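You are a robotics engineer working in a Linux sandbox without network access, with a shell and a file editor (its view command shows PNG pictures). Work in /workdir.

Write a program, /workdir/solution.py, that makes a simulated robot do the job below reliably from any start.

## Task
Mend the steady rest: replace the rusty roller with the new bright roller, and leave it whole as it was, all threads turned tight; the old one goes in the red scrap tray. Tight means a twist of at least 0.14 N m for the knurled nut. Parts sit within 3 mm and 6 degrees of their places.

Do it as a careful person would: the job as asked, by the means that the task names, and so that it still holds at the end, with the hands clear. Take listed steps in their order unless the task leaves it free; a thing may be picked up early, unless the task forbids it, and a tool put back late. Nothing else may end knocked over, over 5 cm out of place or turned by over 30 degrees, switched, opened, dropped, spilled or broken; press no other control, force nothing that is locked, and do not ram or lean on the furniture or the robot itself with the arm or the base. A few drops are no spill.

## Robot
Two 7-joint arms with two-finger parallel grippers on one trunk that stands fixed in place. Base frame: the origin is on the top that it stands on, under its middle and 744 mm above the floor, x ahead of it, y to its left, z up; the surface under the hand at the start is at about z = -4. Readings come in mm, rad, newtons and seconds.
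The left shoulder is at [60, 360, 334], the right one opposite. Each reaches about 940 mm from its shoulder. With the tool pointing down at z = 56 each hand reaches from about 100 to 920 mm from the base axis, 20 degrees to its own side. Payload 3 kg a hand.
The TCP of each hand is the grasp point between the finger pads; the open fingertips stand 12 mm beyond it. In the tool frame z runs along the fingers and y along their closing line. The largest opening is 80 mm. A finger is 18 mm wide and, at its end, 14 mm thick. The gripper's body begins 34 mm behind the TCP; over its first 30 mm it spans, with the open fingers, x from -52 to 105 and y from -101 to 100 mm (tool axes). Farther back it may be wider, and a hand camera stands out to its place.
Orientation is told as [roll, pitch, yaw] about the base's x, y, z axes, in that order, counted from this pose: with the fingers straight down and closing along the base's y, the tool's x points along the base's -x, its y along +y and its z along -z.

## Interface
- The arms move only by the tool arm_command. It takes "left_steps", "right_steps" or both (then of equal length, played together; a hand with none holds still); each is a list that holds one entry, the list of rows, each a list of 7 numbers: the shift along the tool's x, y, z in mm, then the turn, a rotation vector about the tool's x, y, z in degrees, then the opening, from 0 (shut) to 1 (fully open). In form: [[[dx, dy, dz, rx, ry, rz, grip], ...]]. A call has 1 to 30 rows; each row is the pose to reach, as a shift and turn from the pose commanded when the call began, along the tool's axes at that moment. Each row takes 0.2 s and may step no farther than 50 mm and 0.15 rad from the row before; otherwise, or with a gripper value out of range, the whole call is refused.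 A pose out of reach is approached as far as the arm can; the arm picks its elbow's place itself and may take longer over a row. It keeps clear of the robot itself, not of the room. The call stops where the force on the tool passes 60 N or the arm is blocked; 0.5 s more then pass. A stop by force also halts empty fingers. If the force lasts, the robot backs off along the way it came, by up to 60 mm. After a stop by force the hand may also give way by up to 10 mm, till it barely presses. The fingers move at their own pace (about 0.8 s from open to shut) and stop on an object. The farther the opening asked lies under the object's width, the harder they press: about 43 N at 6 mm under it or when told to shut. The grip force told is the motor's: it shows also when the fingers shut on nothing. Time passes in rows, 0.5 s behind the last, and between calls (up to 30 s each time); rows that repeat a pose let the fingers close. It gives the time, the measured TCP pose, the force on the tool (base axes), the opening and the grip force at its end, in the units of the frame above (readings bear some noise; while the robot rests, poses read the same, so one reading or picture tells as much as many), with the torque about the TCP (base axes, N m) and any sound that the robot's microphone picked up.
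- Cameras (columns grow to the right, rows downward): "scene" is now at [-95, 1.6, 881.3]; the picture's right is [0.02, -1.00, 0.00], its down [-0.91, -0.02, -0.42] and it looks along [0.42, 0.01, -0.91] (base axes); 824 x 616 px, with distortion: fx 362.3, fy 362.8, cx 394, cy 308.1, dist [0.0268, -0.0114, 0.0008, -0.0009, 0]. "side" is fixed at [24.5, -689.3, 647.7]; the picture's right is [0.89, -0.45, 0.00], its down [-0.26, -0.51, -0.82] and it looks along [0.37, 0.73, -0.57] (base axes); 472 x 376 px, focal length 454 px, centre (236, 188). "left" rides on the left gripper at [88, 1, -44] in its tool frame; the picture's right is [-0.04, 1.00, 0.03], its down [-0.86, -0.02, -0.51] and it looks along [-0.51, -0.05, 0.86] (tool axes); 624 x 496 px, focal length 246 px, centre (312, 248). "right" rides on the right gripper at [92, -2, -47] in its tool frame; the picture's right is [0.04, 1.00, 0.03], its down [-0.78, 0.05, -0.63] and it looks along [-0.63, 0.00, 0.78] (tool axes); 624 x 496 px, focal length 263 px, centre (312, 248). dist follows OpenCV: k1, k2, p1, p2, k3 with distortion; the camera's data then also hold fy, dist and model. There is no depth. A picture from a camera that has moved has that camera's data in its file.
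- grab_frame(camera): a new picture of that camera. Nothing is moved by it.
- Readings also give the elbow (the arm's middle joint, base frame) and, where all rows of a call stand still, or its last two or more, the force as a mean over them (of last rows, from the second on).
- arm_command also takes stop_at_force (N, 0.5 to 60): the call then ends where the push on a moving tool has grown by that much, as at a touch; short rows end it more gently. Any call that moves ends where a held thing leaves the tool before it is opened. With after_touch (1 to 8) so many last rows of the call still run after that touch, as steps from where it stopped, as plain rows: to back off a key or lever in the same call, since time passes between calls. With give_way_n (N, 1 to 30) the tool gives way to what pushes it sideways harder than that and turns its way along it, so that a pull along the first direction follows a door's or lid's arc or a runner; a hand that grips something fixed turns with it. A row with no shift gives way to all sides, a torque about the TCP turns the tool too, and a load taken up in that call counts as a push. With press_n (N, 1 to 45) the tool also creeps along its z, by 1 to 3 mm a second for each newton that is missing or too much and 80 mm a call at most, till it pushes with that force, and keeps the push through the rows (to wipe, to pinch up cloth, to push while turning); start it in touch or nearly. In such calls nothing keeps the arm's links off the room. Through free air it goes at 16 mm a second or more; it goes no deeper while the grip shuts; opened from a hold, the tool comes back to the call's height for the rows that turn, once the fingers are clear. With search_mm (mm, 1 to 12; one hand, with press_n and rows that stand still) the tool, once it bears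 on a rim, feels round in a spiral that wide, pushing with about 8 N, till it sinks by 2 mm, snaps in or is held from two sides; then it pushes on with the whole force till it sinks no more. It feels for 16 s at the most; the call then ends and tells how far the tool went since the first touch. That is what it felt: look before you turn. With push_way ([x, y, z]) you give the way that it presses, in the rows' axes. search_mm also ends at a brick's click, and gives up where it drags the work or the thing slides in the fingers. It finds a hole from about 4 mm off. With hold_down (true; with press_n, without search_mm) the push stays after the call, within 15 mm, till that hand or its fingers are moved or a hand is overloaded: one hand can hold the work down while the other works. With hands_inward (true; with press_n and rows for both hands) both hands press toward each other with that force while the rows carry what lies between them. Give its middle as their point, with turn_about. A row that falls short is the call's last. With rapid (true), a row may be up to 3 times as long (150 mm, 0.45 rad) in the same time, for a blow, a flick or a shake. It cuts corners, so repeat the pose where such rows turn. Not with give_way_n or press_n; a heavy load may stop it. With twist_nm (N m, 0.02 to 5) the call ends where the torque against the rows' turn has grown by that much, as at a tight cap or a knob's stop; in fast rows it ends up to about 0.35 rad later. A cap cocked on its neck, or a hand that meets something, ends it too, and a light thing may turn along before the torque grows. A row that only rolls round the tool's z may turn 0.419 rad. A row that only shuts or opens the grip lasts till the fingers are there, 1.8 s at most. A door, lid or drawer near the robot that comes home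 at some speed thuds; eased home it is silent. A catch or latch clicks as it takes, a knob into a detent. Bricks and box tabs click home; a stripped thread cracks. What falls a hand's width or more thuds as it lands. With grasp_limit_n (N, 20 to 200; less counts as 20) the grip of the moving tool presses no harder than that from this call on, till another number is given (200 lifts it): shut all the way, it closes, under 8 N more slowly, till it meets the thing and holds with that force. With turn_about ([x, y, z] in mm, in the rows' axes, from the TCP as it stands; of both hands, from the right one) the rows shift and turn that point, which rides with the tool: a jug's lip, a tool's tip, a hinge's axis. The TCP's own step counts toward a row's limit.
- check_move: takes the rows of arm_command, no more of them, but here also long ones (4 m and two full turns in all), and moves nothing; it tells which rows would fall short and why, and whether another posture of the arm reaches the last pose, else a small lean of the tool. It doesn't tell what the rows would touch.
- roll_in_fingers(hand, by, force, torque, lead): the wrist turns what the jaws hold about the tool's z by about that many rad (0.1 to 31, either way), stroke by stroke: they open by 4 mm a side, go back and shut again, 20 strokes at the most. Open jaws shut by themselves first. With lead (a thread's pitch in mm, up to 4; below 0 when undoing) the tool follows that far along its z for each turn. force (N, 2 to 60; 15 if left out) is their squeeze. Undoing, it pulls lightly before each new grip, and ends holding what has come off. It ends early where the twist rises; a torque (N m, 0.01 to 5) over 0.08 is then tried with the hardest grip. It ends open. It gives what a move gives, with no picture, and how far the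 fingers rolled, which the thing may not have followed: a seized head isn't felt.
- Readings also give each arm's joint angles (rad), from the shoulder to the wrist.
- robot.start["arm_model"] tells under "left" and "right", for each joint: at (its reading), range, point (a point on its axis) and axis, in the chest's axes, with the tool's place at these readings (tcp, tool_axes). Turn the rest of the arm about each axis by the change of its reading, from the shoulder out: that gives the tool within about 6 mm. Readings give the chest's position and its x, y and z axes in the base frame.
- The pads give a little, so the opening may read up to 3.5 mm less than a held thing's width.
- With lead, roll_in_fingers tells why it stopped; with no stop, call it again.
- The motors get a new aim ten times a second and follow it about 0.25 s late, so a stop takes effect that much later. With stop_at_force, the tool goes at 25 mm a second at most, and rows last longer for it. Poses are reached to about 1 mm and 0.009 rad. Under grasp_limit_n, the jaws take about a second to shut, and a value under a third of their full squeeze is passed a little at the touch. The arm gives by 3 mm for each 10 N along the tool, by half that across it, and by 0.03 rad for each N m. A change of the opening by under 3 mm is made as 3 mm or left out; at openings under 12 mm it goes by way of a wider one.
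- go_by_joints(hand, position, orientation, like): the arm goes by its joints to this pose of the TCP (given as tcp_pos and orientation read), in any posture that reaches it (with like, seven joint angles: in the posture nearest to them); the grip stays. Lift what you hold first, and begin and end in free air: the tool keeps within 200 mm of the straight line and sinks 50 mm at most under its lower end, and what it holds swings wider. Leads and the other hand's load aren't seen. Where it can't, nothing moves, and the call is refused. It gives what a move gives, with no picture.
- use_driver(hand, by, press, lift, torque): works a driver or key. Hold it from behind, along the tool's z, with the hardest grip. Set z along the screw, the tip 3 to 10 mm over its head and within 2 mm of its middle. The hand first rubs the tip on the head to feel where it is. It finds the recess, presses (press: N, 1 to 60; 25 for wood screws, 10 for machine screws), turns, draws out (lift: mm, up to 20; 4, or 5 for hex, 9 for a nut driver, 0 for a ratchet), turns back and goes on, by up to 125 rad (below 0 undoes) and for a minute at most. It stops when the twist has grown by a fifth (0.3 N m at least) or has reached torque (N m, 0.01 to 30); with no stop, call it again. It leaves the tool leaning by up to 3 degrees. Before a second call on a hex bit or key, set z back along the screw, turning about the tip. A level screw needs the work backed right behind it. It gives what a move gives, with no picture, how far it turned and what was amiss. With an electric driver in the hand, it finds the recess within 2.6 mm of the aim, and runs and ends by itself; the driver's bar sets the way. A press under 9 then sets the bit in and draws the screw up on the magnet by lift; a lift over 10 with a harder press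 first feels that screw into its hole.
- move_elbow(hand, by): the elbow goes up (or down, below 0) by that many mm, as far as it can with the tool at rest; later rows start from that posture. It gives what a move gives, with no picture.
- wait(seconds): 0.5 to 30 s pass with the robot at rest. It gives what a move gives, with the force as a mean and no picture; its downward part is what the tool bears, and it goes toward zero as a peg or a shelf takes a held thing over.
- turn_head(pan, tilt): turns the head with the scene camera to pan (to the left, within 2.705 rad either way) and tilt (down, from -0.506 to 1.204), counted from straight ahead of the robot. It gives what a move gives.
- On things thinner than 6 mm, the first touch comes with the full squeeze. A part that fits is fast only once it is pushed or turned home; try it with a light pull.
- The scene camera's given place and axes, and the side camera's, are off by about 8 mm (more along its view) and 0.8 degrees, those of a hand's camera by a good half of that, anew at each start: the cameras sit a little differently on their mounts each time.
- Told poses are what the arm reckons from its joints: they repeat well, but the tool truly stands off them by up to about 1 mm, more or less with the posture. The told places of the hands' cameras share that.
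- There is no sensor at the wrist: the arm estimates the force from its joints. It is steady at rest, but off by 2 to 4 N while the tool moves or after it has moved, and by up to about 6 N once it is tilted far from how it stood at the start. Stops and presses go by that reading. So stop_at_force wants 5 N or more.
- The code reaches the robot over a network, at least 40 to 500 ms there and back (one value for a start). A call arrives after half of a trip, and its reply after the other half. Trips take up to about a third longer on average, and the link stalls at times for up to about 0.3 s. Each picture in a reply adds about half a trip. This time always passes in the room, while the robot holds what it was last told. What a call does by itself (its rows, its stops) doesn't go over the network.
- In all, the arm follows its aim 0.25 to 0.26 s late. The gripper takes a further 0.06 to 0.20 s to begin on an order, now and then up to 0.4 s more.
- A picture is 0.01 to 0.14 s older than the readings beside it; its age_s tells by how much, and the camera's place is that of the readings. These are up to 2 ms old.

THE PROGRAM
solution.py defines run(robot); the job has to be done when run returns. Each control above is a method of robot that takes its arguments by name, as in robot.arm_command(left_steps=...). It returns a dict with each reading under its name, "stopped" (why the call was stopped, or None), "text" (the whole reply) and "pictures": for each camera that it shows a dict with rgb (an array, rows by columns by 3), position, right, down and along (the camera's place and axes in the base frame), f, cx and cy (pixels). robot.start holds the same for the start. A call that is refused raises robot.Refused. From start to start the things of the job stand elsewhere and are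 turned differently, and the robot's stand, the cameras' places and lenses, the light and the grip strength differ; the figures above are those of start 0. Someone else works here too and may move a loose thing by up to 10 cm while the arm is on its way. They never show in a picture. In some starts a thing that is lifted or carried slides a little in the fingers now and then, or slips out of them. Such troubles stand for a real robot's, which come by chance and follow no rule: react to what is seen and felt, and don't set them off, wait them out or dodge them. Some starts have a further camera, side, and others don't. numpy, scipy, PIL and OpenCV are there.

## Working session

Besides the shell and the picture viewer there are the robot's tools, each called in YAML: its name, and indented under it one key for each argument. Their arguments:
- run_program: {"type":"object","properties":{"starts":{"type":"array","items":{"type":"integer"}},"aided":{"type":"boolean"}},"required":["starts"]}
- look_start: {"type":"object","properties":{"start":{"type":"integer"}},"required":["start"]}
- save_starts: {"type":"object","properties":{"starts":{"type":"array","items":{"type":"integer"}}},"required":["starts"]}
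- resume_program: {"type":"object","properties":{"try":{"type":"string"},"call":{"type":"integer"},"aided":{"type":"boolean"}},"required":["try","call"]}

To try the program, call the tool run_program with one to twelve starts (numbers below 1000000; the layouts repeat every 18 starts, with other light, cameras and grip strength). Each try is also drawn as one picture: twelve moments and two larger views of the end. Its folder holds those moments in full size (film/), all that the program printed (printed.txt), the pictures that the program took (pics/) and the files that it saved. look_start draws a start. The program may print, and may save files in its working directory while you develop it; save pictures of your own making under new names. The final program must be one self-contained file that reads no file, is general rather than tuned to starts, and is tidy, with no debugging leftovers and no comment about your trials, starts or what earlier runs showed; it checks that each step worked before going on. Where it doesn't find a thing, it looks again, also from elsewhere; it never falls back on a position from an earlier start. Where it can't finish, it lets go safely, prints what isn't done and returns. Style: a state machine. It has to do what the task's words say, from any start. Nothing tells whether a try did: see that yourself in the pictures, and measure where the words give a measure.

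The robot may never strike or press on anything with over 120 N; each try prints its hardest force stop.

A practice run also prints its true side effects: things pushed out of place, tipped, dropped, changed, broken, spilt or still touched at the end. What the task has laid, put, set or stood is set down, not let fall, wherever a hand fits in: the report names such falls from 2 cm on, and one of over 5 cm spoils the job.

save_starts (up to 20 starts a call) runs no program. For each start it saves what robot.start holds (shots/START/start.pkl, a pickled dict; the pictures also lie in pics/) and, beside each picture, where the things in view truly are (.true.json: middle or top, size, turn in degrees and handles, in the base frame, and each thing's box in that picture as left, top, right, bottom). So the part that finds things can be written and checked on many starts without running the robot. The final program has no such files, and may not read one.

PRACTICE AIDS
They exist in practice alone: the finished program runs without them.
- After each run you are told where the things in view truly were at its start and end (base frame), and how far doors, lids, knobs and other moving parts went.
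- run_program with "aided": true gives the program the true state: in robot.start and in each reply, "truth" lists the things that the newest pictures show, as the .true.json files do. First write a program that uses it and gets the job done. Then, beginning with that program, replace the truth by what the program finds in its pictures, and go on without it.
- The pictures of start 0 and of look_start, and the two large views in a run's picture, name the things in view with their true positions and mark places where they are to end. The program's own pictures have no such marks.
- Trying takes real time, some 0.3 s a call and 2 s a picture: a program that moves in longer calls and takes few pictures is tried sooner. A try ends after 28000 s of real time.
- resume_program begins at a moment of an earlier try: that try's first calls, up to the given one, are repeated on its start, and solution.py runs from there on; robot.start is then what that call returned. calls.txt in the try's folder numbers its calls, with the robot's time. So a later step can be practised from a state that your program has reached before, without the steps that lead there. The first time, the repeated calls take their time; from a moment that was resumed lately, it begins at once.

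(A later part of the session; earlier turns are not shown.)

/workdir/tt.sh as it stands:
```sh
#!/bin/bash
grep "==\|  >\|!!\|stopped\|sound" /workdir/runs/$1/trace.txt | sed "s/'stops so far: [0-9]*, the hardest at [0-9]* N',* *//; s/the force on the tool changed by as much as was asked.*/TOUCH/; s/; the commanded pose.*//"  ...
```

run_program:
  starts: [54,56,57,61,62,64,65,67,68,69,70,89]

```text
start 54: the program ran to its end; ended at 997 s after 354 calls; force stops 0; side effects: none; picture: runs/029_start54/film.png
truly, at the start (base frame, mm): bright roller middle [277.0, 40.0, 43.0], turned -87.0 degrees; thrust collar middle [277.0, 40.0, 58.0], turned -87.0 degrees; bright roller middle [481.0, 302.0, 6.0], turned -124.0 degrees; thrust collar middle [356.0, 1.0, 58.0], turned -87.0 degrees; bright roller middle [351.0, 88.0, 43.0], turned -87.0 degrees; thrust collar middle [351.0, 88.0, 58.0], turned -87.0 degrees; knurled nut middle [277.0, 40.0, 70.0], turned -87.0 degrees; knurled nut middle [356.0, 1.0, 71.0], turned -140.0 degrees; knurled nut middle [351.0, 88.0, 70.0], turned -87.0 degrees; rusty roller middle [356.0, 1.0, 43.0], turned -87.0 degrees; red scrap tray top [257.0, -222.0, 0.0], turned -71.0 degrees; leaflet middle [632.0, 194.0, 131.0], turned -91.0 degrees; marker pen middle [682.0, 497.0, 5.0], turned -18.0 degrees; steady rest middle [325.0, 43.0, 36.0], turned -87.0 degrees; red scrap tray middle [257.0, -222.0, 11.0], turned -71.0 degrees
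truly, at the end (base frame, mm): bright roller middle [277.0, 41.0, 43.0], turned -87.0 degrees; thrust collar middle [277.0, 41.0, 58.0], turned -87.0 degrees; bright roller middle [355.0, 1.0, 43.0], turned -166.0 degrees; thrust collar middle [355.0, 1.0, 58.0], turned -100.0 degrees; bright roller middle [350.0, 88.0, 43.0], turned -87.0 degrees; thrust collar middle [350.0, 88.0, 58.0], turned -87.0 degrees; knurled nut middle [277.0, 41.0, 70.0], turned -87.0 degrees; knurled nut middle [355.0, 1.0, 70.0], turned 31.0 degrees; knurled nut middle [350.0, 88.0, 70.0], turned -87.0 degrees; rusty roller middle [282.0, -205.0, 10.0], turned -118.0 degrees; red scrap tray top [257.0, -222.0, 0.0], turned -71.0 degrees
The steady rest is mended.

start 56: the program ran to its end; ended at 1076 s after 406 calls; force stops 0; side effects: none; picture: runs/029_start56/film.png
truly, at the start (base frame, mm): bright roller middle [207.0, 0.0, 39.0], turned -88.0 degrees; thrust collar middle [207.0, 0.0, 54.0], turned -88.0 degrees; bright roller middle [164.0, 143.0, 3.0], turned 95.0 degrees; thrust collar middle [284.0, -42.0, 54.0], turned -88.0 degrees; bright roller middle [281.0, 45.0, 39.0], turned -88.0 degrees; thrust collar middle [281.0, 45.0, 54.0], turned -88.0 degrees; knurled nut middle [207.0, 0.0, 67.0], turned -88.0 degrees; knurled nut middle [284.0, -42.0, 68.0], turned 100.0 degrees; knurled nut middle [281.0, 45.0, 67.0], turned -88.0 degrees; rusty roller middle [284.0, -42.0, 39.0], turned -88.0 degrees; red scrap tray top [218.0, -314.0, -2.0], turned -90.0 degrees; leaflet middle [563.0, 0.0, 126.0], turned -84.0 degrees; oilstone middle [571.0, -456.0, 4.0], turned -49.0 degrees; marker pen middle [505.0, 399.0, 2.0], turned -95.0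 degrees; red scrap tray middle [218.0, -314.0, 9.0], turned -90.0 degrees; steady rest middle [254.0, 1.0, 32.0], turned -88.0 degrees
truly, at the end (base frame, mm): bright roller middle [207.0, 0.0, 39.0], turned -88.0 degrees; thrust collar middle [207.0, 0.0, 54.0], turned -88.0 degrees; bright roller middle [284.0, -41.0, 39.0], turned 77.0 degrees; thrust collar middle [283.0, -42.0, 54.0], turned -88.0 degrees; bright roller middle [281.0, 45.0, 39.0], turned -88.0 degrees; thrust collar middle [281.0, 45.0, 54.0], turned -88.0 degrees; knurled nut middle [207.0, 0.0, 67.0], turned -88.0 degrees; knurled nut middle [283.0, -42.0, 67.0], turned -41.0 degrees; knurled nut middle [281.0, 46.0, 67.0], turned -88.0 degrees; rusty roller middle [245.0, -305.0, 7.0], turned 153.0 degrees; red scrap tray top [218.0, -314.0, -2.0], turned -90.0 degrees
The steady rest is mended.

start 57: the program ran to its end; ended at 984 s after 344 calls; force stops 0; side effects: none; picture: runs/029_start57/film.png
truly, at the start (base frame, mm): bright roller middle [231.0, 40.0, 39.0], turned -86.0 degrees; thrust collar middle [231.0, 40.0, 54.0], turned -86.0 degrees; bright roller middle [203.0, 204.0, 5.0], turned 119.0 degrees; thrust collar middle [306.0, 3.0, 54.0], turned -86.0 degrees; bright roller middle [301.0, 86.0, 39.0], turned -86.0 degrees; thrust collar middle [301.0, 86.0, 54.0], turned -86.0 degrees; knurled nut middle [231.0, 40.0, 66.0], turned -86.0 degrees; knurled nut middle [306.0, 3.0, 67.0], turned 36.0 degrees; knurled nut middle [301.0, 86.0, 66.0], turned -86.0 degrees; rusty roller middle [306.0, 3.0, 39.0], turned -86.0 degrees; red scrap tray top [240.0, -250.0, 0.0], turned -99.0 degrees; leaflet middle [548.0, 17.0, 132.0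], turned -89.0 degrees; marker pen middle [594.0, 564.0, 4.0], turned -87.0 degrees; oilstone middle [664.0, -445.0, 7.0], turned -88.0 degrees; steady rest middle [276.0, 43.0, 33.0], turned -86.0 degrees
truly, at the end (base frame, mm): bright roller middle [231.0, 40.0, 39.0], turned -86.0 degrees; thrust collar middle [231.0, 40.0, 54.0], turned -86.0 degrees; bright roller middle [306.0, 3.0, 39.0], turned 99.0 degrees; thrust collar middle [306.0, 3.0, 54.0], turned -110.0 degrees; bright roller middle [301.0, 86.0, 39.0], turned -86.0 degrees; thrust collar middle [301.0, 86.0, 54.0], turned -86.0 degrees; knurled nut middle [231.0, 40.0, 66.0], turned -86.0 degrees; knurled nut middle [306.0, 3.0, 66.0], turned -87.0 degrees; knurled nut middle [301.0, 86.0, 66.0], turned -86.0 degrees; rusty roller middle [241.0, -249.0, 9.0], turned -109.0 degrees; red scrap tray top [240.0, -250.0, 0.0], turned -99.0 degrees; marker pen middle [594.0, 564.0, 4.0], turned -87.0 degrees
LAY_ASIDE: the nut has slipped out of the fingers
LAY_ASIDE: the collar has slipped out of the fingers
PICK_UP: the nut has slipped out of the fingers
FIT: the nut has slipped out of the fingers
The steady rest is mended.

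start 61: the program ran to its end; ended at 904 s after 345 calls; force stops 0; side effects: none; picture: runs/029_start61/film.png
truly, at the start (base frame, mm): bright roller middle [222.0, -10.0, 40.0], turned -85.0 degrees; thrust collar middle [222.0, -10.0, 55.0], turned -85.0 degrees; bright roller middle [217.0, 288.0, 5.0], turned -72.0 degrees; thrust collar middle [298.0, -45.0, 55.0], turned -85.0 degrees; bright roller middle [290.0, 38.0, 40.0], turned -85.0 degrees; thrust collar middle [290.0, 38.0, 55.0], turned -85.0 degrees; knurled nut middle [222.0, -10.0, 67.0], turned -85.0 degrees; knurled nut middle [298.0, -45.0, 67.0], turned 120.0 degrees; knurled nut middle [290.0, 38.0, 67.0], turned -85.0 degrees; rusty roller middle [298.0, -45.0, 40.0], turned -85.0 degrees; red scrap tray top [247.0, -251.0, 0.0], turned -83.0 degrees; leaflet middle [522.0, -10.0, 119.0], turned -77.0 degrees; steady rest middle [267.0, -6.0, 34.0], turned -85.0 degrees; red scrap tray middle [247.0, -251.0, 11.0], turned -83.0 degrees; marker pen middle [474.0, 523.0, 5.0], turned -64.0 degrees; oilstone middle [579.0, -486.0, 15.0], turned -85.0 degrees
truly, at the end (base frame, mm): bright roller middle [221.0, -7.0, 40.0], turned -85.0 degrees; thrust collar middle [221.0, -7.0, 55.0], turned -85.0 degrees; bright roller middle [297.0, -42.0, 40.0], turned -31.0 degrees; thrust collar middle [297.0, -42.0, 55.0], turned 154.0 degrees; bright roller middle [289.0, 41.0, 40.0], turned -85.0 degrees; thrust collar middle [289.0, 41.0, 55.0], turned -85.0 degrees; knurled nut middle [221.0, -7.0, 67.0], turned -85.0 degrees; knurled nut middle [297.0, -42.0, 67.0], turned -153.0 degrees; knurled nut middle [289.0, 42.0, 67.0], turned -85.0 degrees; rusty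 roller middle [247.0, -249.0, 9.0], turned -68.0 degrees; red scrap tray top [247.0, -251.0, 0.0], turned -83.0 degrees; marker pen middle [474.0, 523.0, 5.0], turned -64.0 degrees; oilstone middle [579.0, -486.0, 15.0], turned -85.0 degrees
LAY_ASIDE: the collar has slipped out of the fingers
PICK_UP: the nut has moved
The steady rest is mended.

start 62: the program ran to its end; ended at 1080 s after 441 calls; force stops 0; side effects: none; picture: runs/029_start62/film.png
truly, at the start (base frame, mm): bright roller middle [298.0, -60.0, 41.0], turned -82.0 degrees; thrust collar middle [298.0, -60.0, 55.0], turned -82.0 degrees; bright roller middle [242.0, 254.0, 9.0], turned -112.0 degrees; thrust collar middle [371.0, -89.0, 55.0], turned -82.0 degrees; bright roller middle [359.0, -11.0, 41.0], turned -82.0 degrees; thrust collar middle [359.0, -11.0, 55.0], turned -82.0 degrees; knurled nut middle [298.0, -60.0, 66.0], turned -82.0 degrees; knurled nut middle [371.0, -89.0, 66.0], turned -82.0 degrees; knurled nut middle [359.0, -11.0, 66.0], turned -82.0 degrees; rusty roller middle [371.0, -89.0, 41.0], turned -82.0 degrees; red scrap tray top [275.0, -334.0, 4.0], turned -97.0 degrees; leaflet middle [596.0, -71.0, 130.0], turned -90.0 degrees; marker pen middle [640.0, 379.0, 9.0], turned -13.0 degrees; oilstone middle [661.0, -539.0, 10.0], turned -118.0 degrees; red scrap tray middle [275.0, -334.0, 16.0], turned -97.0 degrees
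truly, at the end (base frame, mm): bright roller middle [298.0, -60.0, 41.0], turned -82.0 degrees; thrust collar middle [298.0, -60.0, 55.0], turned -82.0 degrees; bright roller middle [370.0, -88.0, 41.0], turned -146.0 degrees; thrust collar middle [370.0, -88.0, 55.0], turned -82.0 degrees; bright roller middle [359.0, -11.0, 41.0], turned -82.0 degrees; thrust collar middle [359.0, -11.0, 55.0], turned -82.0 degrees; knurled nut middle [298.0, -60.0, 66.0], turned -82.0 degrees; knurled nut middle [370.0, -89.0, 66.0], turned 149.0 degrees; knurled nut middle [359.0, -11.0, 66.0], turned -82.0 degrees; rusty roller middle [297.0, -331.0, 13.0], turned -131.0 degrees; red scrap tray top [275.0, -334.0, 4.0], turned -97.0 degrees; red scrap tray middle [275.0, -334.0, 16.0], turned -97.0 degrees
FIT: the new roller has slipped out of the fingers
PICK_UP: the new roller has slipped out of the fingers
The steady rest is mended.

start 64: the program ran to its end; ended at 532 s after 208 calls; force stops 0; side effects: none; picture: runs/029_start64/film.png
truly, at the start (base frame, mm): bright roller middle [312.0, 14.0, 43.0], turned -83.0 degrees; thrust collar middle [312.0, 14.0, 57.0], turned -83.0 degrees; bright roller middle [316.0, 185.0, 8.0], turned -31.0 degrees; thrust collar middle [388.0, -17.0, 57.0], turned -83.0 degrees; bright roller middle [377.0, 65.0, 43.0], turned -83.0 degrees; thrust collar middle [377.0, 65.0, 57.0], turned -83.0 degrees; knurled nut middle [312.0, 14.0, 69.0], turned -83.0 degrees; knurled nut middle [388.0, -17.0, 69.0], turned -83.0 degrees; knurled nut middle [377.0, 65.0, 69.0], turned -83.0 degrees; rusty roller middle [388.0, -17.0, 43.0], turned -83.0 degrees; red scrap tray top [336.0, -257.0, 3.0], turned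 -81.0 degrees; leaflet middle [656.0, 115.0, 139.0], turned -92.0 degrees; oilstone middle [643.0, -454.0, 10.0], turned -89.0 degrees; steady rest middle [356.0, 20.0, 36.0], turned -83.0 degrees; red scrap tray middle [336.0, -257.0, 15.0], turned -81.0 degrees; marker pen middle [704.0, 464.0, 7.0], turned -89.0 degrees
truly, at the end (base frame, mm): bright roller middle [311.0, 15.0, 43.0], turned -83.0 degrees; thrust collar middle [311.0, 15.0, 57.0], turned -83.0 degrees; bright roller middle [387.0, -17.0, 43.0], turned -50.0 degrees; thrust collar middle [387.0, -17.0, 57.0], turned -84.0 degrees; bright roller middle [377.0, 65.0, 43.0], turned -83.0 degrees; thrust collar middle [377.0, 65.0, 57.0], turned -83.0 degrees; knurled nut middle [311.0, 15.0, 69.0], turned -83.0 degrees; knurled nut middle [520.0, -66.0, 6.0], turned 127.0 degrees; knurled nut middle [377.0, 65.0, 69.0], turned -83.0 degrees; rusty roller middle [337.0, -256.0, 12.0], turned -109.0 degrees; red scrap tray top [336.0, -257.0, 3.0], turned -81.0 degrees; red scrap tray middle [336.0, -257.0, 15.0], turned -81.0 degrees; steady rest middle [355.0, 20.0, 36.0], turned -83.0 degrees; leaflet middle [656.0, 115.0, 139.0], turned -92.0 degrees; oilstone middle [643.0, -454.0, 10.0], turned -89.0 degrees
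PICK_UP: the nut could not be taken
PICK_UP: no hand gets to [520. -65.  15.]
PICK_UP: no hand gets to [520. -65.  15.]
PICK_UP: no hand gets to [520. -65.  15.]
    ^^^^^^^^^^^^^^^^^^^^^^^^^^^^^^^
RuntimeError: DEV ABORT

start 65: the program ran to its end; ended at 782 s after 309 calls; force stops 0; side effects: none; picture: runs/029_start65/film.png
truly, at the start (base frame, mm): bright roller middle [186.0, 72.0, 41.0], turned -82.0 degrees; thrust collar middle [186.0, 72.0, 56.0], turned -82.0 degrees; bright roller middle [310.0, 258.0, 6.0], turned 99.0 degrees; thrust collar middle [265.0, 41.0, 56.0], turned -82.0 degrees; bright roller middle [253.0, 125.0, 41.0], turned -82.0 degrees; thrust collar middle [253.0, 125.0, 56.0], turned -82.0 degrees; knurled nut middle [186.0, 72.0, 68.0], turned -82.0 degrees; knurled nut middle [265.0, 41.0, 70.0], turned -36.0 degrees; knurled nut middle [253.0, 125.0, 68.0], turned -82.0 degrees; rusty roller middle [265.0, 41.0, 41.0], turned -82.0 degrees; red scrap tray top [193.0, -190.0, 0.0], turned -89.0 degrees; leaflet middle [509.0, 140.0, 123.0], turned -92.0 degrees; marker pen middle [486.0, 628.0, 6.0], turned -26.0 degrees; steady rest middle [232.0, 79.0, 35.0], turned -82.0 degrees; red scrap tray middle [193.0, -190.0, 11.0], turned -89.0 degrees
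truly, at the end (base frame, mm): bright roller middle [186.0, 72.0, 41.0], turned -82.0 degrees; thrust collar middle [186.0, 72.0, 56.0], turned -82.0 degrees; bright roller middle [265.0, 41.0, 41.0], turned 124.0 degrees; thrust collar middle [265.0, 41.0, 56.0], turned -82.0 degrees; bright roller middle [253.0, 125.0, 41.0], turned -82.0 degrees; thrust collar middle [253.0, 125.0, 56.0], turned -82.0 degrees; knurled nut middle [186.0, 72.0, 68.0], turned -82.0 degrees; knurled nut middle [265.0, 41.0, 68.0], turned 108.0 degrees; knurled nut middle [252.0, 125.0, 68.0], turned -82.0 degrees; rusty roller middle [193.0, -189.0, 10.0], turned -93.0 degrees; red scrap tray top [193.0, -190.0, 0.0], turned -89.0 degrees; marker pen middle [486.0, 628.0, 6.0], turned -26.0 degrees
The steady rest is mended.

start 67: the program ran to its end; ended at 1124 s after 487 calls; force stops 0; side effects: none; picture: runs/029_start67/film.png
truly, at the start (base frame, mm): bright roller middle [297.0, 49.0, 45.0], turned -97.0 degrees; thrust collar middle [297.0, 49.0, 60.0], turned -97.0 degrees; bright roller middle [318.0, 342.0, 9.0], turned -114.0 degrees; thrust collar middle [365.0, -3.0, 60.0], turned -97.0 degrees; bright roller middle [376.0, 82.0, 45.0], turned -97.0 degrees; thrust collar middle [376.0, 82.0, 60.0], turned -97.0 degrees; knurled nut middle [297.0, 49.0, 72.0], turned -97.0 degrees; knurled nut middle [365.0, -3.0, 72.0], turned -97.0 degrees; knurled nut middle [376.0, 82.0, 72.0], turned -97.0 degrees; rusty roller middle [365.0, -3.0, 45.0], turned -97.0 degrees; red scrap tray top [267.0, -247.0, 4.0], turned -97.0 degrees; leaflet middle [621.0, 58.0, 138.0], turned -97.0 degrees; steady rest middle [343.0, 43.0, 38.0], turned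 -97.0 degrees; red scrap tray middle [267.0, -247.0, 15.0], turned -97.0 degrees; marker pen middle [725.0, 450.0, 9.0], turned -10.0 degrees; oilstone middle [527.0, -515.0, 11.0], turned 75.0 degrees
truly, at the end (base frame, mm): bright roller middle [296.0, 49.0, 45.0], turned -97.0 degrees; thrust collar middle [296.0, 49.0, 60.0], turned -97.0 degrees; bright roller middle [364.0, -3.0, 45.0], turned -160.0 degrees; thrust collar middle [364.0, -2.0, 60.0], turned -119.0 degrees; bright roller middle [375.0, 82.0, 45.0], turned -97.0 degrees; thrust collar middle [375.0, 82.0, 60.0], turned -97.0 degrees; knurled nut middle [296.0, 49.0, 72.0], turned -97.0 degrees; knurled nut middle [364.0, -3.0, 72.0], turned 124.0 degrees; knurled nut middle [375.0, 82.0, 72.0], turned -97.0 degrees; rusty roller middle [291.0, -233.0, 13.0], turned -148.0 degrees; red scrap tray top [267.0, -247.0, 4.0], turned -97.0 degrees; oilstone middle [527.0, -515.0, 11.0], turned 75.0 degrees
PICK_UP: the collar has slipped out of the fingers
The steady rest is mended.

start 68: the program ran to its end; ended at 706 s after 278 calls; force stops 0; side effects: none; picture: runs/029_start68/film.png
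truly, at the start (base frame, mm): bright roller middle [319.0, 49.0, 36.0], turned -88.0 degrees; thrust collar middle [319.0, 49.0, 50.0], turned -88.0 degrees; bright roller middle [203.0, 221.0, 0.0], turned -148.0 degrees; thrust collar middle [394.0, 9.0, 50.0], turned -88.0 degrees; bright roller middle [391.0, 94.0, 36.0], turned -88.0 degrees; thrust collar middle [391.0, 94.0, 50.0], turned -88.0 degrees; knurled nut middle [319.0, 49.0, 63.0], turned -88.0 degrees; knurled nut middle [394.0, 9.0, 63.0], turned 52.0 degrees; knurled nut middle [391.0, 94.0, 63.0], turned -88.0 degrees; rusty roller middle [394.0, 9.0, 36.0], turned -88.0 degrees; red scrap tray top [340.0, -264.0, -5.0], turned -86.0 degrees; leaflet middle [651.0, -32.0, 114.0], turned -76.0 degrees; marker pen middle [648.0, 471.0, -1.0], turned -3.0 degrees; red scrap tray middle [340.0, -264.0, 7.0], turned -86.0 degrees; oilstone middle [731.0, -444.0, 1.0], turned -67.0 degrees; steady rest middle [365.0, 50.0, 29.0], turned -88.0 degrees
truly, at the end (base frame, mm): bright roller middle [319.0, 48.0, 36.0], turned -88.0 degrees; thrust collar middle [319.0, 48.0, 50.0], turned -88.0 degrees; bright roller middle [394.0, 9.0, 36.0], turned -176.0 degrees; thrust collar middle [394.0, 9.0, 50.0], turned -98.0 degrees; bright roller middle [391.0, 94.0, 36.0], turned -88.0 degrees; thrust collar middle [391.0, 94.0, 50.0], turned -88.0 degrees; knurled nut middle [319.0, 48.0, 63.0], turned -88.0 degrees; knurled nut middle [394.0, 9.0, 63.0], turned 164.0 degrees; knurled nut middle [391.0, 94.0, 63.0], turned -88.0 degrees; rusty roller middle [340.0, -263.0, 4.0], turned -117.0 degrees; red scrap tray top [340.0, -264.0, -5.0], turned -86.0 degrees
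The steady rest is mended.

start 69: the program ran to its end; ended at 776 s after 334 calls; force stops 0; side effects: none; picture: runs/029_start69/film.png
truly, at the start (base frame, mm): bright roller middle [271.0, 54.0, 33.0], turned -85.0 degrees; thrust collar middle [271.0, 54.0, 46.0], turned -85.0 degrees; bright roller middle [53.0, 208.0, -1.0], turned -84.0 degrees; thrust collar middle [343.0, 20.0, 46.0], turned -85.0 degrees; bright roller middle [336.0, 100.0, 33.0], turned -85.0 degrees; thrust collar middle [336.0, 100.0, 46.0], turned -85.0 degrees; knurled nut middle [271.0, 54.0, 58.0], turned -85.0 degrees; knurled nut middle [343.0, 20.0, 60.0], turned 54.0 degrees; knurled nut middle [336.0, 100.0, 58.0], turned -85.0 degrees; rusty roller middle [343.0, 20.0, 33.0], turned -85.0 degrees; red scrap tray top [301.0, -198.0, -6.0], turned -80.0 degrees; leaflet middle [583.0, 184.0, 132.0], turned -85.0 degrees; marker pen middle [634.0, 558.0, -1.0], turned -71.0 degrees; oilstone middle [639.0, -343.0, 1.0], turned -35.0 degrees; steady rest middle [314.0, 58.0, 26.0], turned -85.0 degrees
truly, at the end (base frame, mm): bright roller middle [270.0, 54.0, 33.0], turned -86.0 degrees; thrust collar middle [270.0, 54.0, 46.0], turned -86.0 degrees; bright roller middle [342.0, 20.0, 33.0], turned -32.0 degrees; thrust collar middle [342.0, 20.0, 46.0], turned -86.0 degrees; bright roller middle [336.0, 99.0, 33.0], turned -86.0 degrees; thrust collar middle [336.0, 99.0, 46.0], turned -86.0 degrees; knurled nut middle [270.0, 54.0, 58.0], turned -86.0 degrees; knurled nut middle [342.0, 19.0, 58.0], turned 107.0 degrees; knurled nut middle [336.0, 99.0, 58.0], turned -86.0 degrees; rusty roller middle [300.0, -199.0, 3.0], turned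 -90.0 degrees; red scrap tray top [301.0, -198.0, -6.0], turned -80.0 degrees
LAY_ASIDE: the new roller has slipped out of the fingers
The steady rest is mended.

start 70: the program ran to its end; ended at 852 s after 303 calls; force stops 0; side effects: none; picture: runs/029_start70/film.png
truly, at the start (base frame, mm): bright roller middle [234.0, 13.0, 40.0], turned -85.0 degrees; thrust collar middle [234.0, 13.0, 55.0], turned -85.0 degrees; bright roller middle [191.0, 210.0, 5.0], turned 174.0 degrees; thrust collar middle [312.0, -24.0, 55.0], turned -85.0 degrees; bright roller middle [305.0, 61.0, 40.0], turned -85.0 degrees; thrust collar middle [305.0, 61.0, 55.0], turned -85.0 degrees; knurled nut middle [234.0, 13.0, 67.0], turned -85.0 degrees; knurled nut middle [312.0, -24.0, 70.0], turned -141.0 degrees; knurled nut middle [305.0, 61.0, 67.0], turned -85.0 degrees; rusty roller middle [312.0, -24.0, 40.0], turned -85.0 degrees; red scrap tray top [246.0, -253.0, -1.0], turned -83.0 degrees; leaflet middle [541.0, 145.0, 129.0], turned -92.0 degrees; oilstone middle [643.0, -470.0, 6.0], turned -116.0 degrees; marker pen middle [630.0, 502.0, 3.0], turned -65.0 degrees; steady rest middle [280.0, 16.0, 33.0], turned -85.0 degrees; red scrap tray middle [246.0, -253.0, 10.0], turned -83.0 degrees
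truly, at the end (base frame, mm): bright roller middle [234.0, 12.0, 40.0], turned -85.0 degrees; thrust collar middle [234.0, 12.0, 55.0], turned -85.0 degrees; bright roller middle [311.0, -24.0, 40.0], turned 151.0 degrees; thrust collar middle [311.0, -24.0, 55.0], turned -86.0 degrees; bright roller middle [305.0, 61.0, 40.0], turned -85.0 degrees; thrust collar middle [305.0, 61.0, 55.0], turned -85.0 degrees; knurled nut middle [234.0, 12.0, 67.0], turned -85.0 degrees; knurled nut middle [311.0, -24.0, 67.0], turned -165.0 degrees; knurled nut middle [305.0, 61.0, 67.0], turned -85.0 degrees; rusty roller middle [248.0, -253.0, 9.0], turned -109.0 degrees; red scrap tray top [246.0, -253.0, -1.0], turned -83.0 degrees
The steady rest is mended.

start 89: the program ran to its end; ended at 994 s after 380 calls; force stops 0; side effects: none; picture: runs/029_start89/film.png
truly, at the start (base frame, mm): bright roller middle [212.0, 158.0, 43.0], turned -104.0 degrees; thrust collar middle [212.0, 158.0, 58.0], turned -104.0 degrees; bright roller middle [310.0, 418.0, 7.0], turned 131.0 degrees; thrust collar middle [275.0, 97.0, 58.0], turned -104.0 degrees; bright roller middle [296.0, 183.0, 43.0], turned -104.0 degrees; thrust collar middle [296.0, 183.0, 58.0], turned -104.0 degrees; knurled nut middle [212.0, 158.0, 71.0], turned -104.0 degrees; knurled nut middle [275.0, 97.0, 71.0], turned -104.0 degrees; knurled nut middle [296.0, 183.0, 71.0], turned -104.0 degrees; rusty roller middle [275.0, 97.0, 43.0], turned -104.0 degrees; red scrap tray top [239.0, -108.0, 1.0], turned -87.0 degrees; leaflet middle [532.0, 120.0, 130.0], turned -83.0 degrees; marker pen middle [500.0, 658.0, 6.0], turned -23.0 degrees; steady rest middle [258.0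, 147.0, 36.0], turned -104.0 degrees; oilstone middle [649.0, -273.0, 8.0], turned -100.0 degrees
truly, at the end (base frame, mm): bright roller middle [212.0, 158.0, 43.0], turned -104.0 degrees; thrust collar middle [212.0, 158.0, 58.0], turned -104.0 degrees; bright roller middle [275.0, 98.0, 43.0], turned 91.0 degrees; thrust collar middle [275.0, 98.0, 58.0], turned -104.0 degrees; bright roller middle [296.0, 183.0, 43.0], turned -104.0 degrees; thrust collar middle [296.0, 183.0, 58.0], turned -104.0 degrees; knurled nut middle [212.0, 158.0, 71.0], turned -104.0 degrees; knurled nut middle [275.0, 97.0, 71.0], turned -168.0 degrees; knurled nut middle [296.0, 183.0, 71.0], turned -104.0 degrees; rusty roller middle [240.0, -108.0, 11.0], turned -129.0 degrees; red scrap tray top [239.0, -108.0, 1.0], turned -87.0 degrees; marker pen middle [500.0, 658.0, 6.0], turned -23.0 degrees
The steady rest is mended.
```

```bash
cd /workdir && wc -l src/* && ./tt.sh 029_start64 200 | tail -80
```

```text
    7 src/0_doc.txt
   89 src/a_base.py
  113 src/b_view.py
  158 src/c1_fit.py
  197 src/c2_things.py
  198 src/d1_arm.py
  133 src/d2_bench.py
  635 src/e_job.py
   55 src/z_dev.py
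 1585 total
   > see_on_stud [387.9, -17.4, 62.2] sup0.83 tilt0.0
   > lower 0.5
   > grip_nut 0.09
  #53 unscrew r t120 [388.6, -17.1, 77.1] [0.002, -0.005, 1.108] F [0.2, -0.4, 0.0] Tz 0.01 op 37.2 {'by': -31.0, 'force': 30, 'torque': 0.08, 'lead': -1.26} ['fingers rolled: -0.035', 'strokes: 2', '
   > track_rest [358.7, 20.5, -0.6] sup0.71 tilt0.0 yaw7.5 stud[387.6, -17.1, -0.6]
   > see_on_stud [387.9, -17.4, 62.2] sup0.81 tilt0.0
   > lower 0.2
   > grip_nut 0.12
   > track_rest [358.7, 20.5, -0.6] sup0.86 tilt0.0 yaw7.3 stud[387.5, -17.2, -0.6]
   > break_loose False
   > track_rest [358.9, 20.5, -0.5] sup0.82 tilt0.0 yaw7.4 stud[387.7, -17.2, -0.5]
   > see_on_stud [387.9, -17.3, 63.5] sup0.65 tilt0.0
   > lower -0.2
   > grip_nut 1.40
   > track_rest [358.7, 20.7, -0.7] sup0.89 tilt0.0 yaw7.3 stud[387.5, -17.0, -0.7]
   > see_on_stud [387.6, -17.1, 65.6] sup0.75 tilt0.0
   > lower 0.8
   > grip_nut 3.69
   > track_rest [358.7, 20.8, -1.1] sup0.89 tilt0.0 yaw7.4 stud[387.6, -16.9, -1.1]
   > see_on_stud [387.4, -17.1, 68.0] sup0.81 tilt0.0
   > lower 0.7
   > grip_nut 6.45
  #81 unscrew r t317 [386.7, -17.5, 87.5] [0.004, 0.005, -1.506] F [2.1, 1.0, -0.7] Tz 0.14 op 23.7 {'by': -31.0, 'force': 30, 'torque': 0.08, 'lead': -1.26} ['fingers rolled: -3.491', 'strokes: 2', '
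== LAY_ASIDE nut real 559
   > see_hold [-0.5, 0.0, 14.5] sup0.89 tilt1.7
  #89 line r t337 [475.3, -147.6, 13.1] [-0.003, 0.003, 0.473] F [1.4, -1.6, 1.3] Tz 0.08 op 23.1 {'stop_at_force': 6.0} ["stopped in row 7 (right hand): TOUCH
   > lower 4.3
== PICK_UP collar real 586
   > track_rest [358.2, 20.9, -0.9] sup0.89 tilt0.0 yaw7.4 stud[387.1, -16.8, -0.9]
   > see_on_stud [387.3, -17.0, 51.9] sup0.86 tilt0.0
   > lower -0.1
== LAY_ASIDE collar real 611
   > see_hold [-0.2, 0.3, 14.1] sup1.00 tilt0.6
  #111 line r t374 [467.7, -228.5, 12.4] [0.002, -0.005, 0.319] F [2.7, 2.5, 2.1] Tz -0.02 op 27.3 {'stop_at_force': 6.0} ["stopped in row 7 (right hand): TOUCH
   > lower 4.1
== PICK_UP rusty roller real 632
   > track_rest [358.4, 20.9, -0.8] sup0.88 tilt0.0 yaw7.4 stud[387.2, -16.8, -0.8]
   > see_on_stud [387.4, -17.2, 33.5] sup0.86 tilt0.0
   > lower 0.2
== SCRAP rusty roller real 658
   > see_hold [0.2, 0.4, 17.9] sup1.00 tilt0.3
   > see_hold [-0.1, 0.1, 17.8] sup1.00 tilt0.4
  #139 line r t419 [338.0, -255.9, 20.8] [-0.005, 0.0, 0.361] F [1.2, 2.2, 1.6] Tz 0.15 op 39.8 {'stop_at_force': 6.0} ["stopped in row 6 (right hand): TOUCH
   > lower 4.7
== SEARCH rusty roller real 687
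   > see_loose [337.7, -255.7, 3.2] sup0.99 tilt0.0
== PICK_UP new roller real 690
   > see_loose [316.0, 184.4, -0.8] sup1.00 tilt0.0
   > lower -0.1
== FIT new roller real 711
   > see_hold [0.2, 0.2, 16.9] sup1.00 tilt0.3
   > track_rest [358.0, 21.1, -0.7] sup0.84 tilt0.0 yaw7.4 stud[386.9, -16.6, -0.7]
  #168 line r t466 [387.6, -16.9, 77.6] [0.0, -0.003, 0.812] F [2.0, 1.4, 1.1] Tz 0.18 op 40.0 {'stop_at_force': 6.0} ["stopped in row 12 (right hand): TOUCH
   > lower 32.1
== SEARCH new roller real 739
   > track_rest [358.2, 21.2, -0.7] sup0.87 tilt0.0 yaw7.4 stud[387.1, -16.5, -0.7]
   > see_on_stud [387.1, -16.8, 33.1] sup0.85 tilt0.0
== PICK_UP collar real 741
   > see_loose [467.8, -228.5, -0.7] sup0.91 tilt0.0
   > lower -0.4
== FIT collar real 756
   > see_hold [0.2, -0.3, 16.6] sup1.00 tilt0.4
   > track_rest [358.1, 21.0, -0.8] sup0.86 tilt0.0 yaw7.3 stud[386.9, -16.7, -0.8]
  #193 line r t510 [386.9, -16.3, 76.7] [0.0, -0.007, 0.803] F [2.0, 0.2, 0.2] Tz 0.14 op 26.8 {'stop_at_force': 6.0} ["stopped in row 15 (right hand): TOUCH
   > lower 13.4
== SEARCH collar real 786
   > track_rest [358.2, 20.8, -0.8] sup0.89 tilt0.0 yaw7.4 stud[387.0, -16.9, -0.8]
   > see_on_stud [387.1, -17.1, 52.1] sup0.89 tilt0.0
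== PICK_UP nut real 789
   > see_loose None
   > see_loose None
!!  Trouble the nut could not be taken
== SEARCH nut real 794
   > see_loose [519.7, -65.4, -0.8] sup0.90 tilt0.0
== PICK_UP nut real 797
!!  OutOfReach no hand gets to [520. -65.  15.]
== PICK_UP nut real 797
!!  OutOfReach no hand gets to [520. -65.  15.]
== PICK_UP nut real 797
!!  OutOfReach no hand gets to [520. -65.  15.]
```

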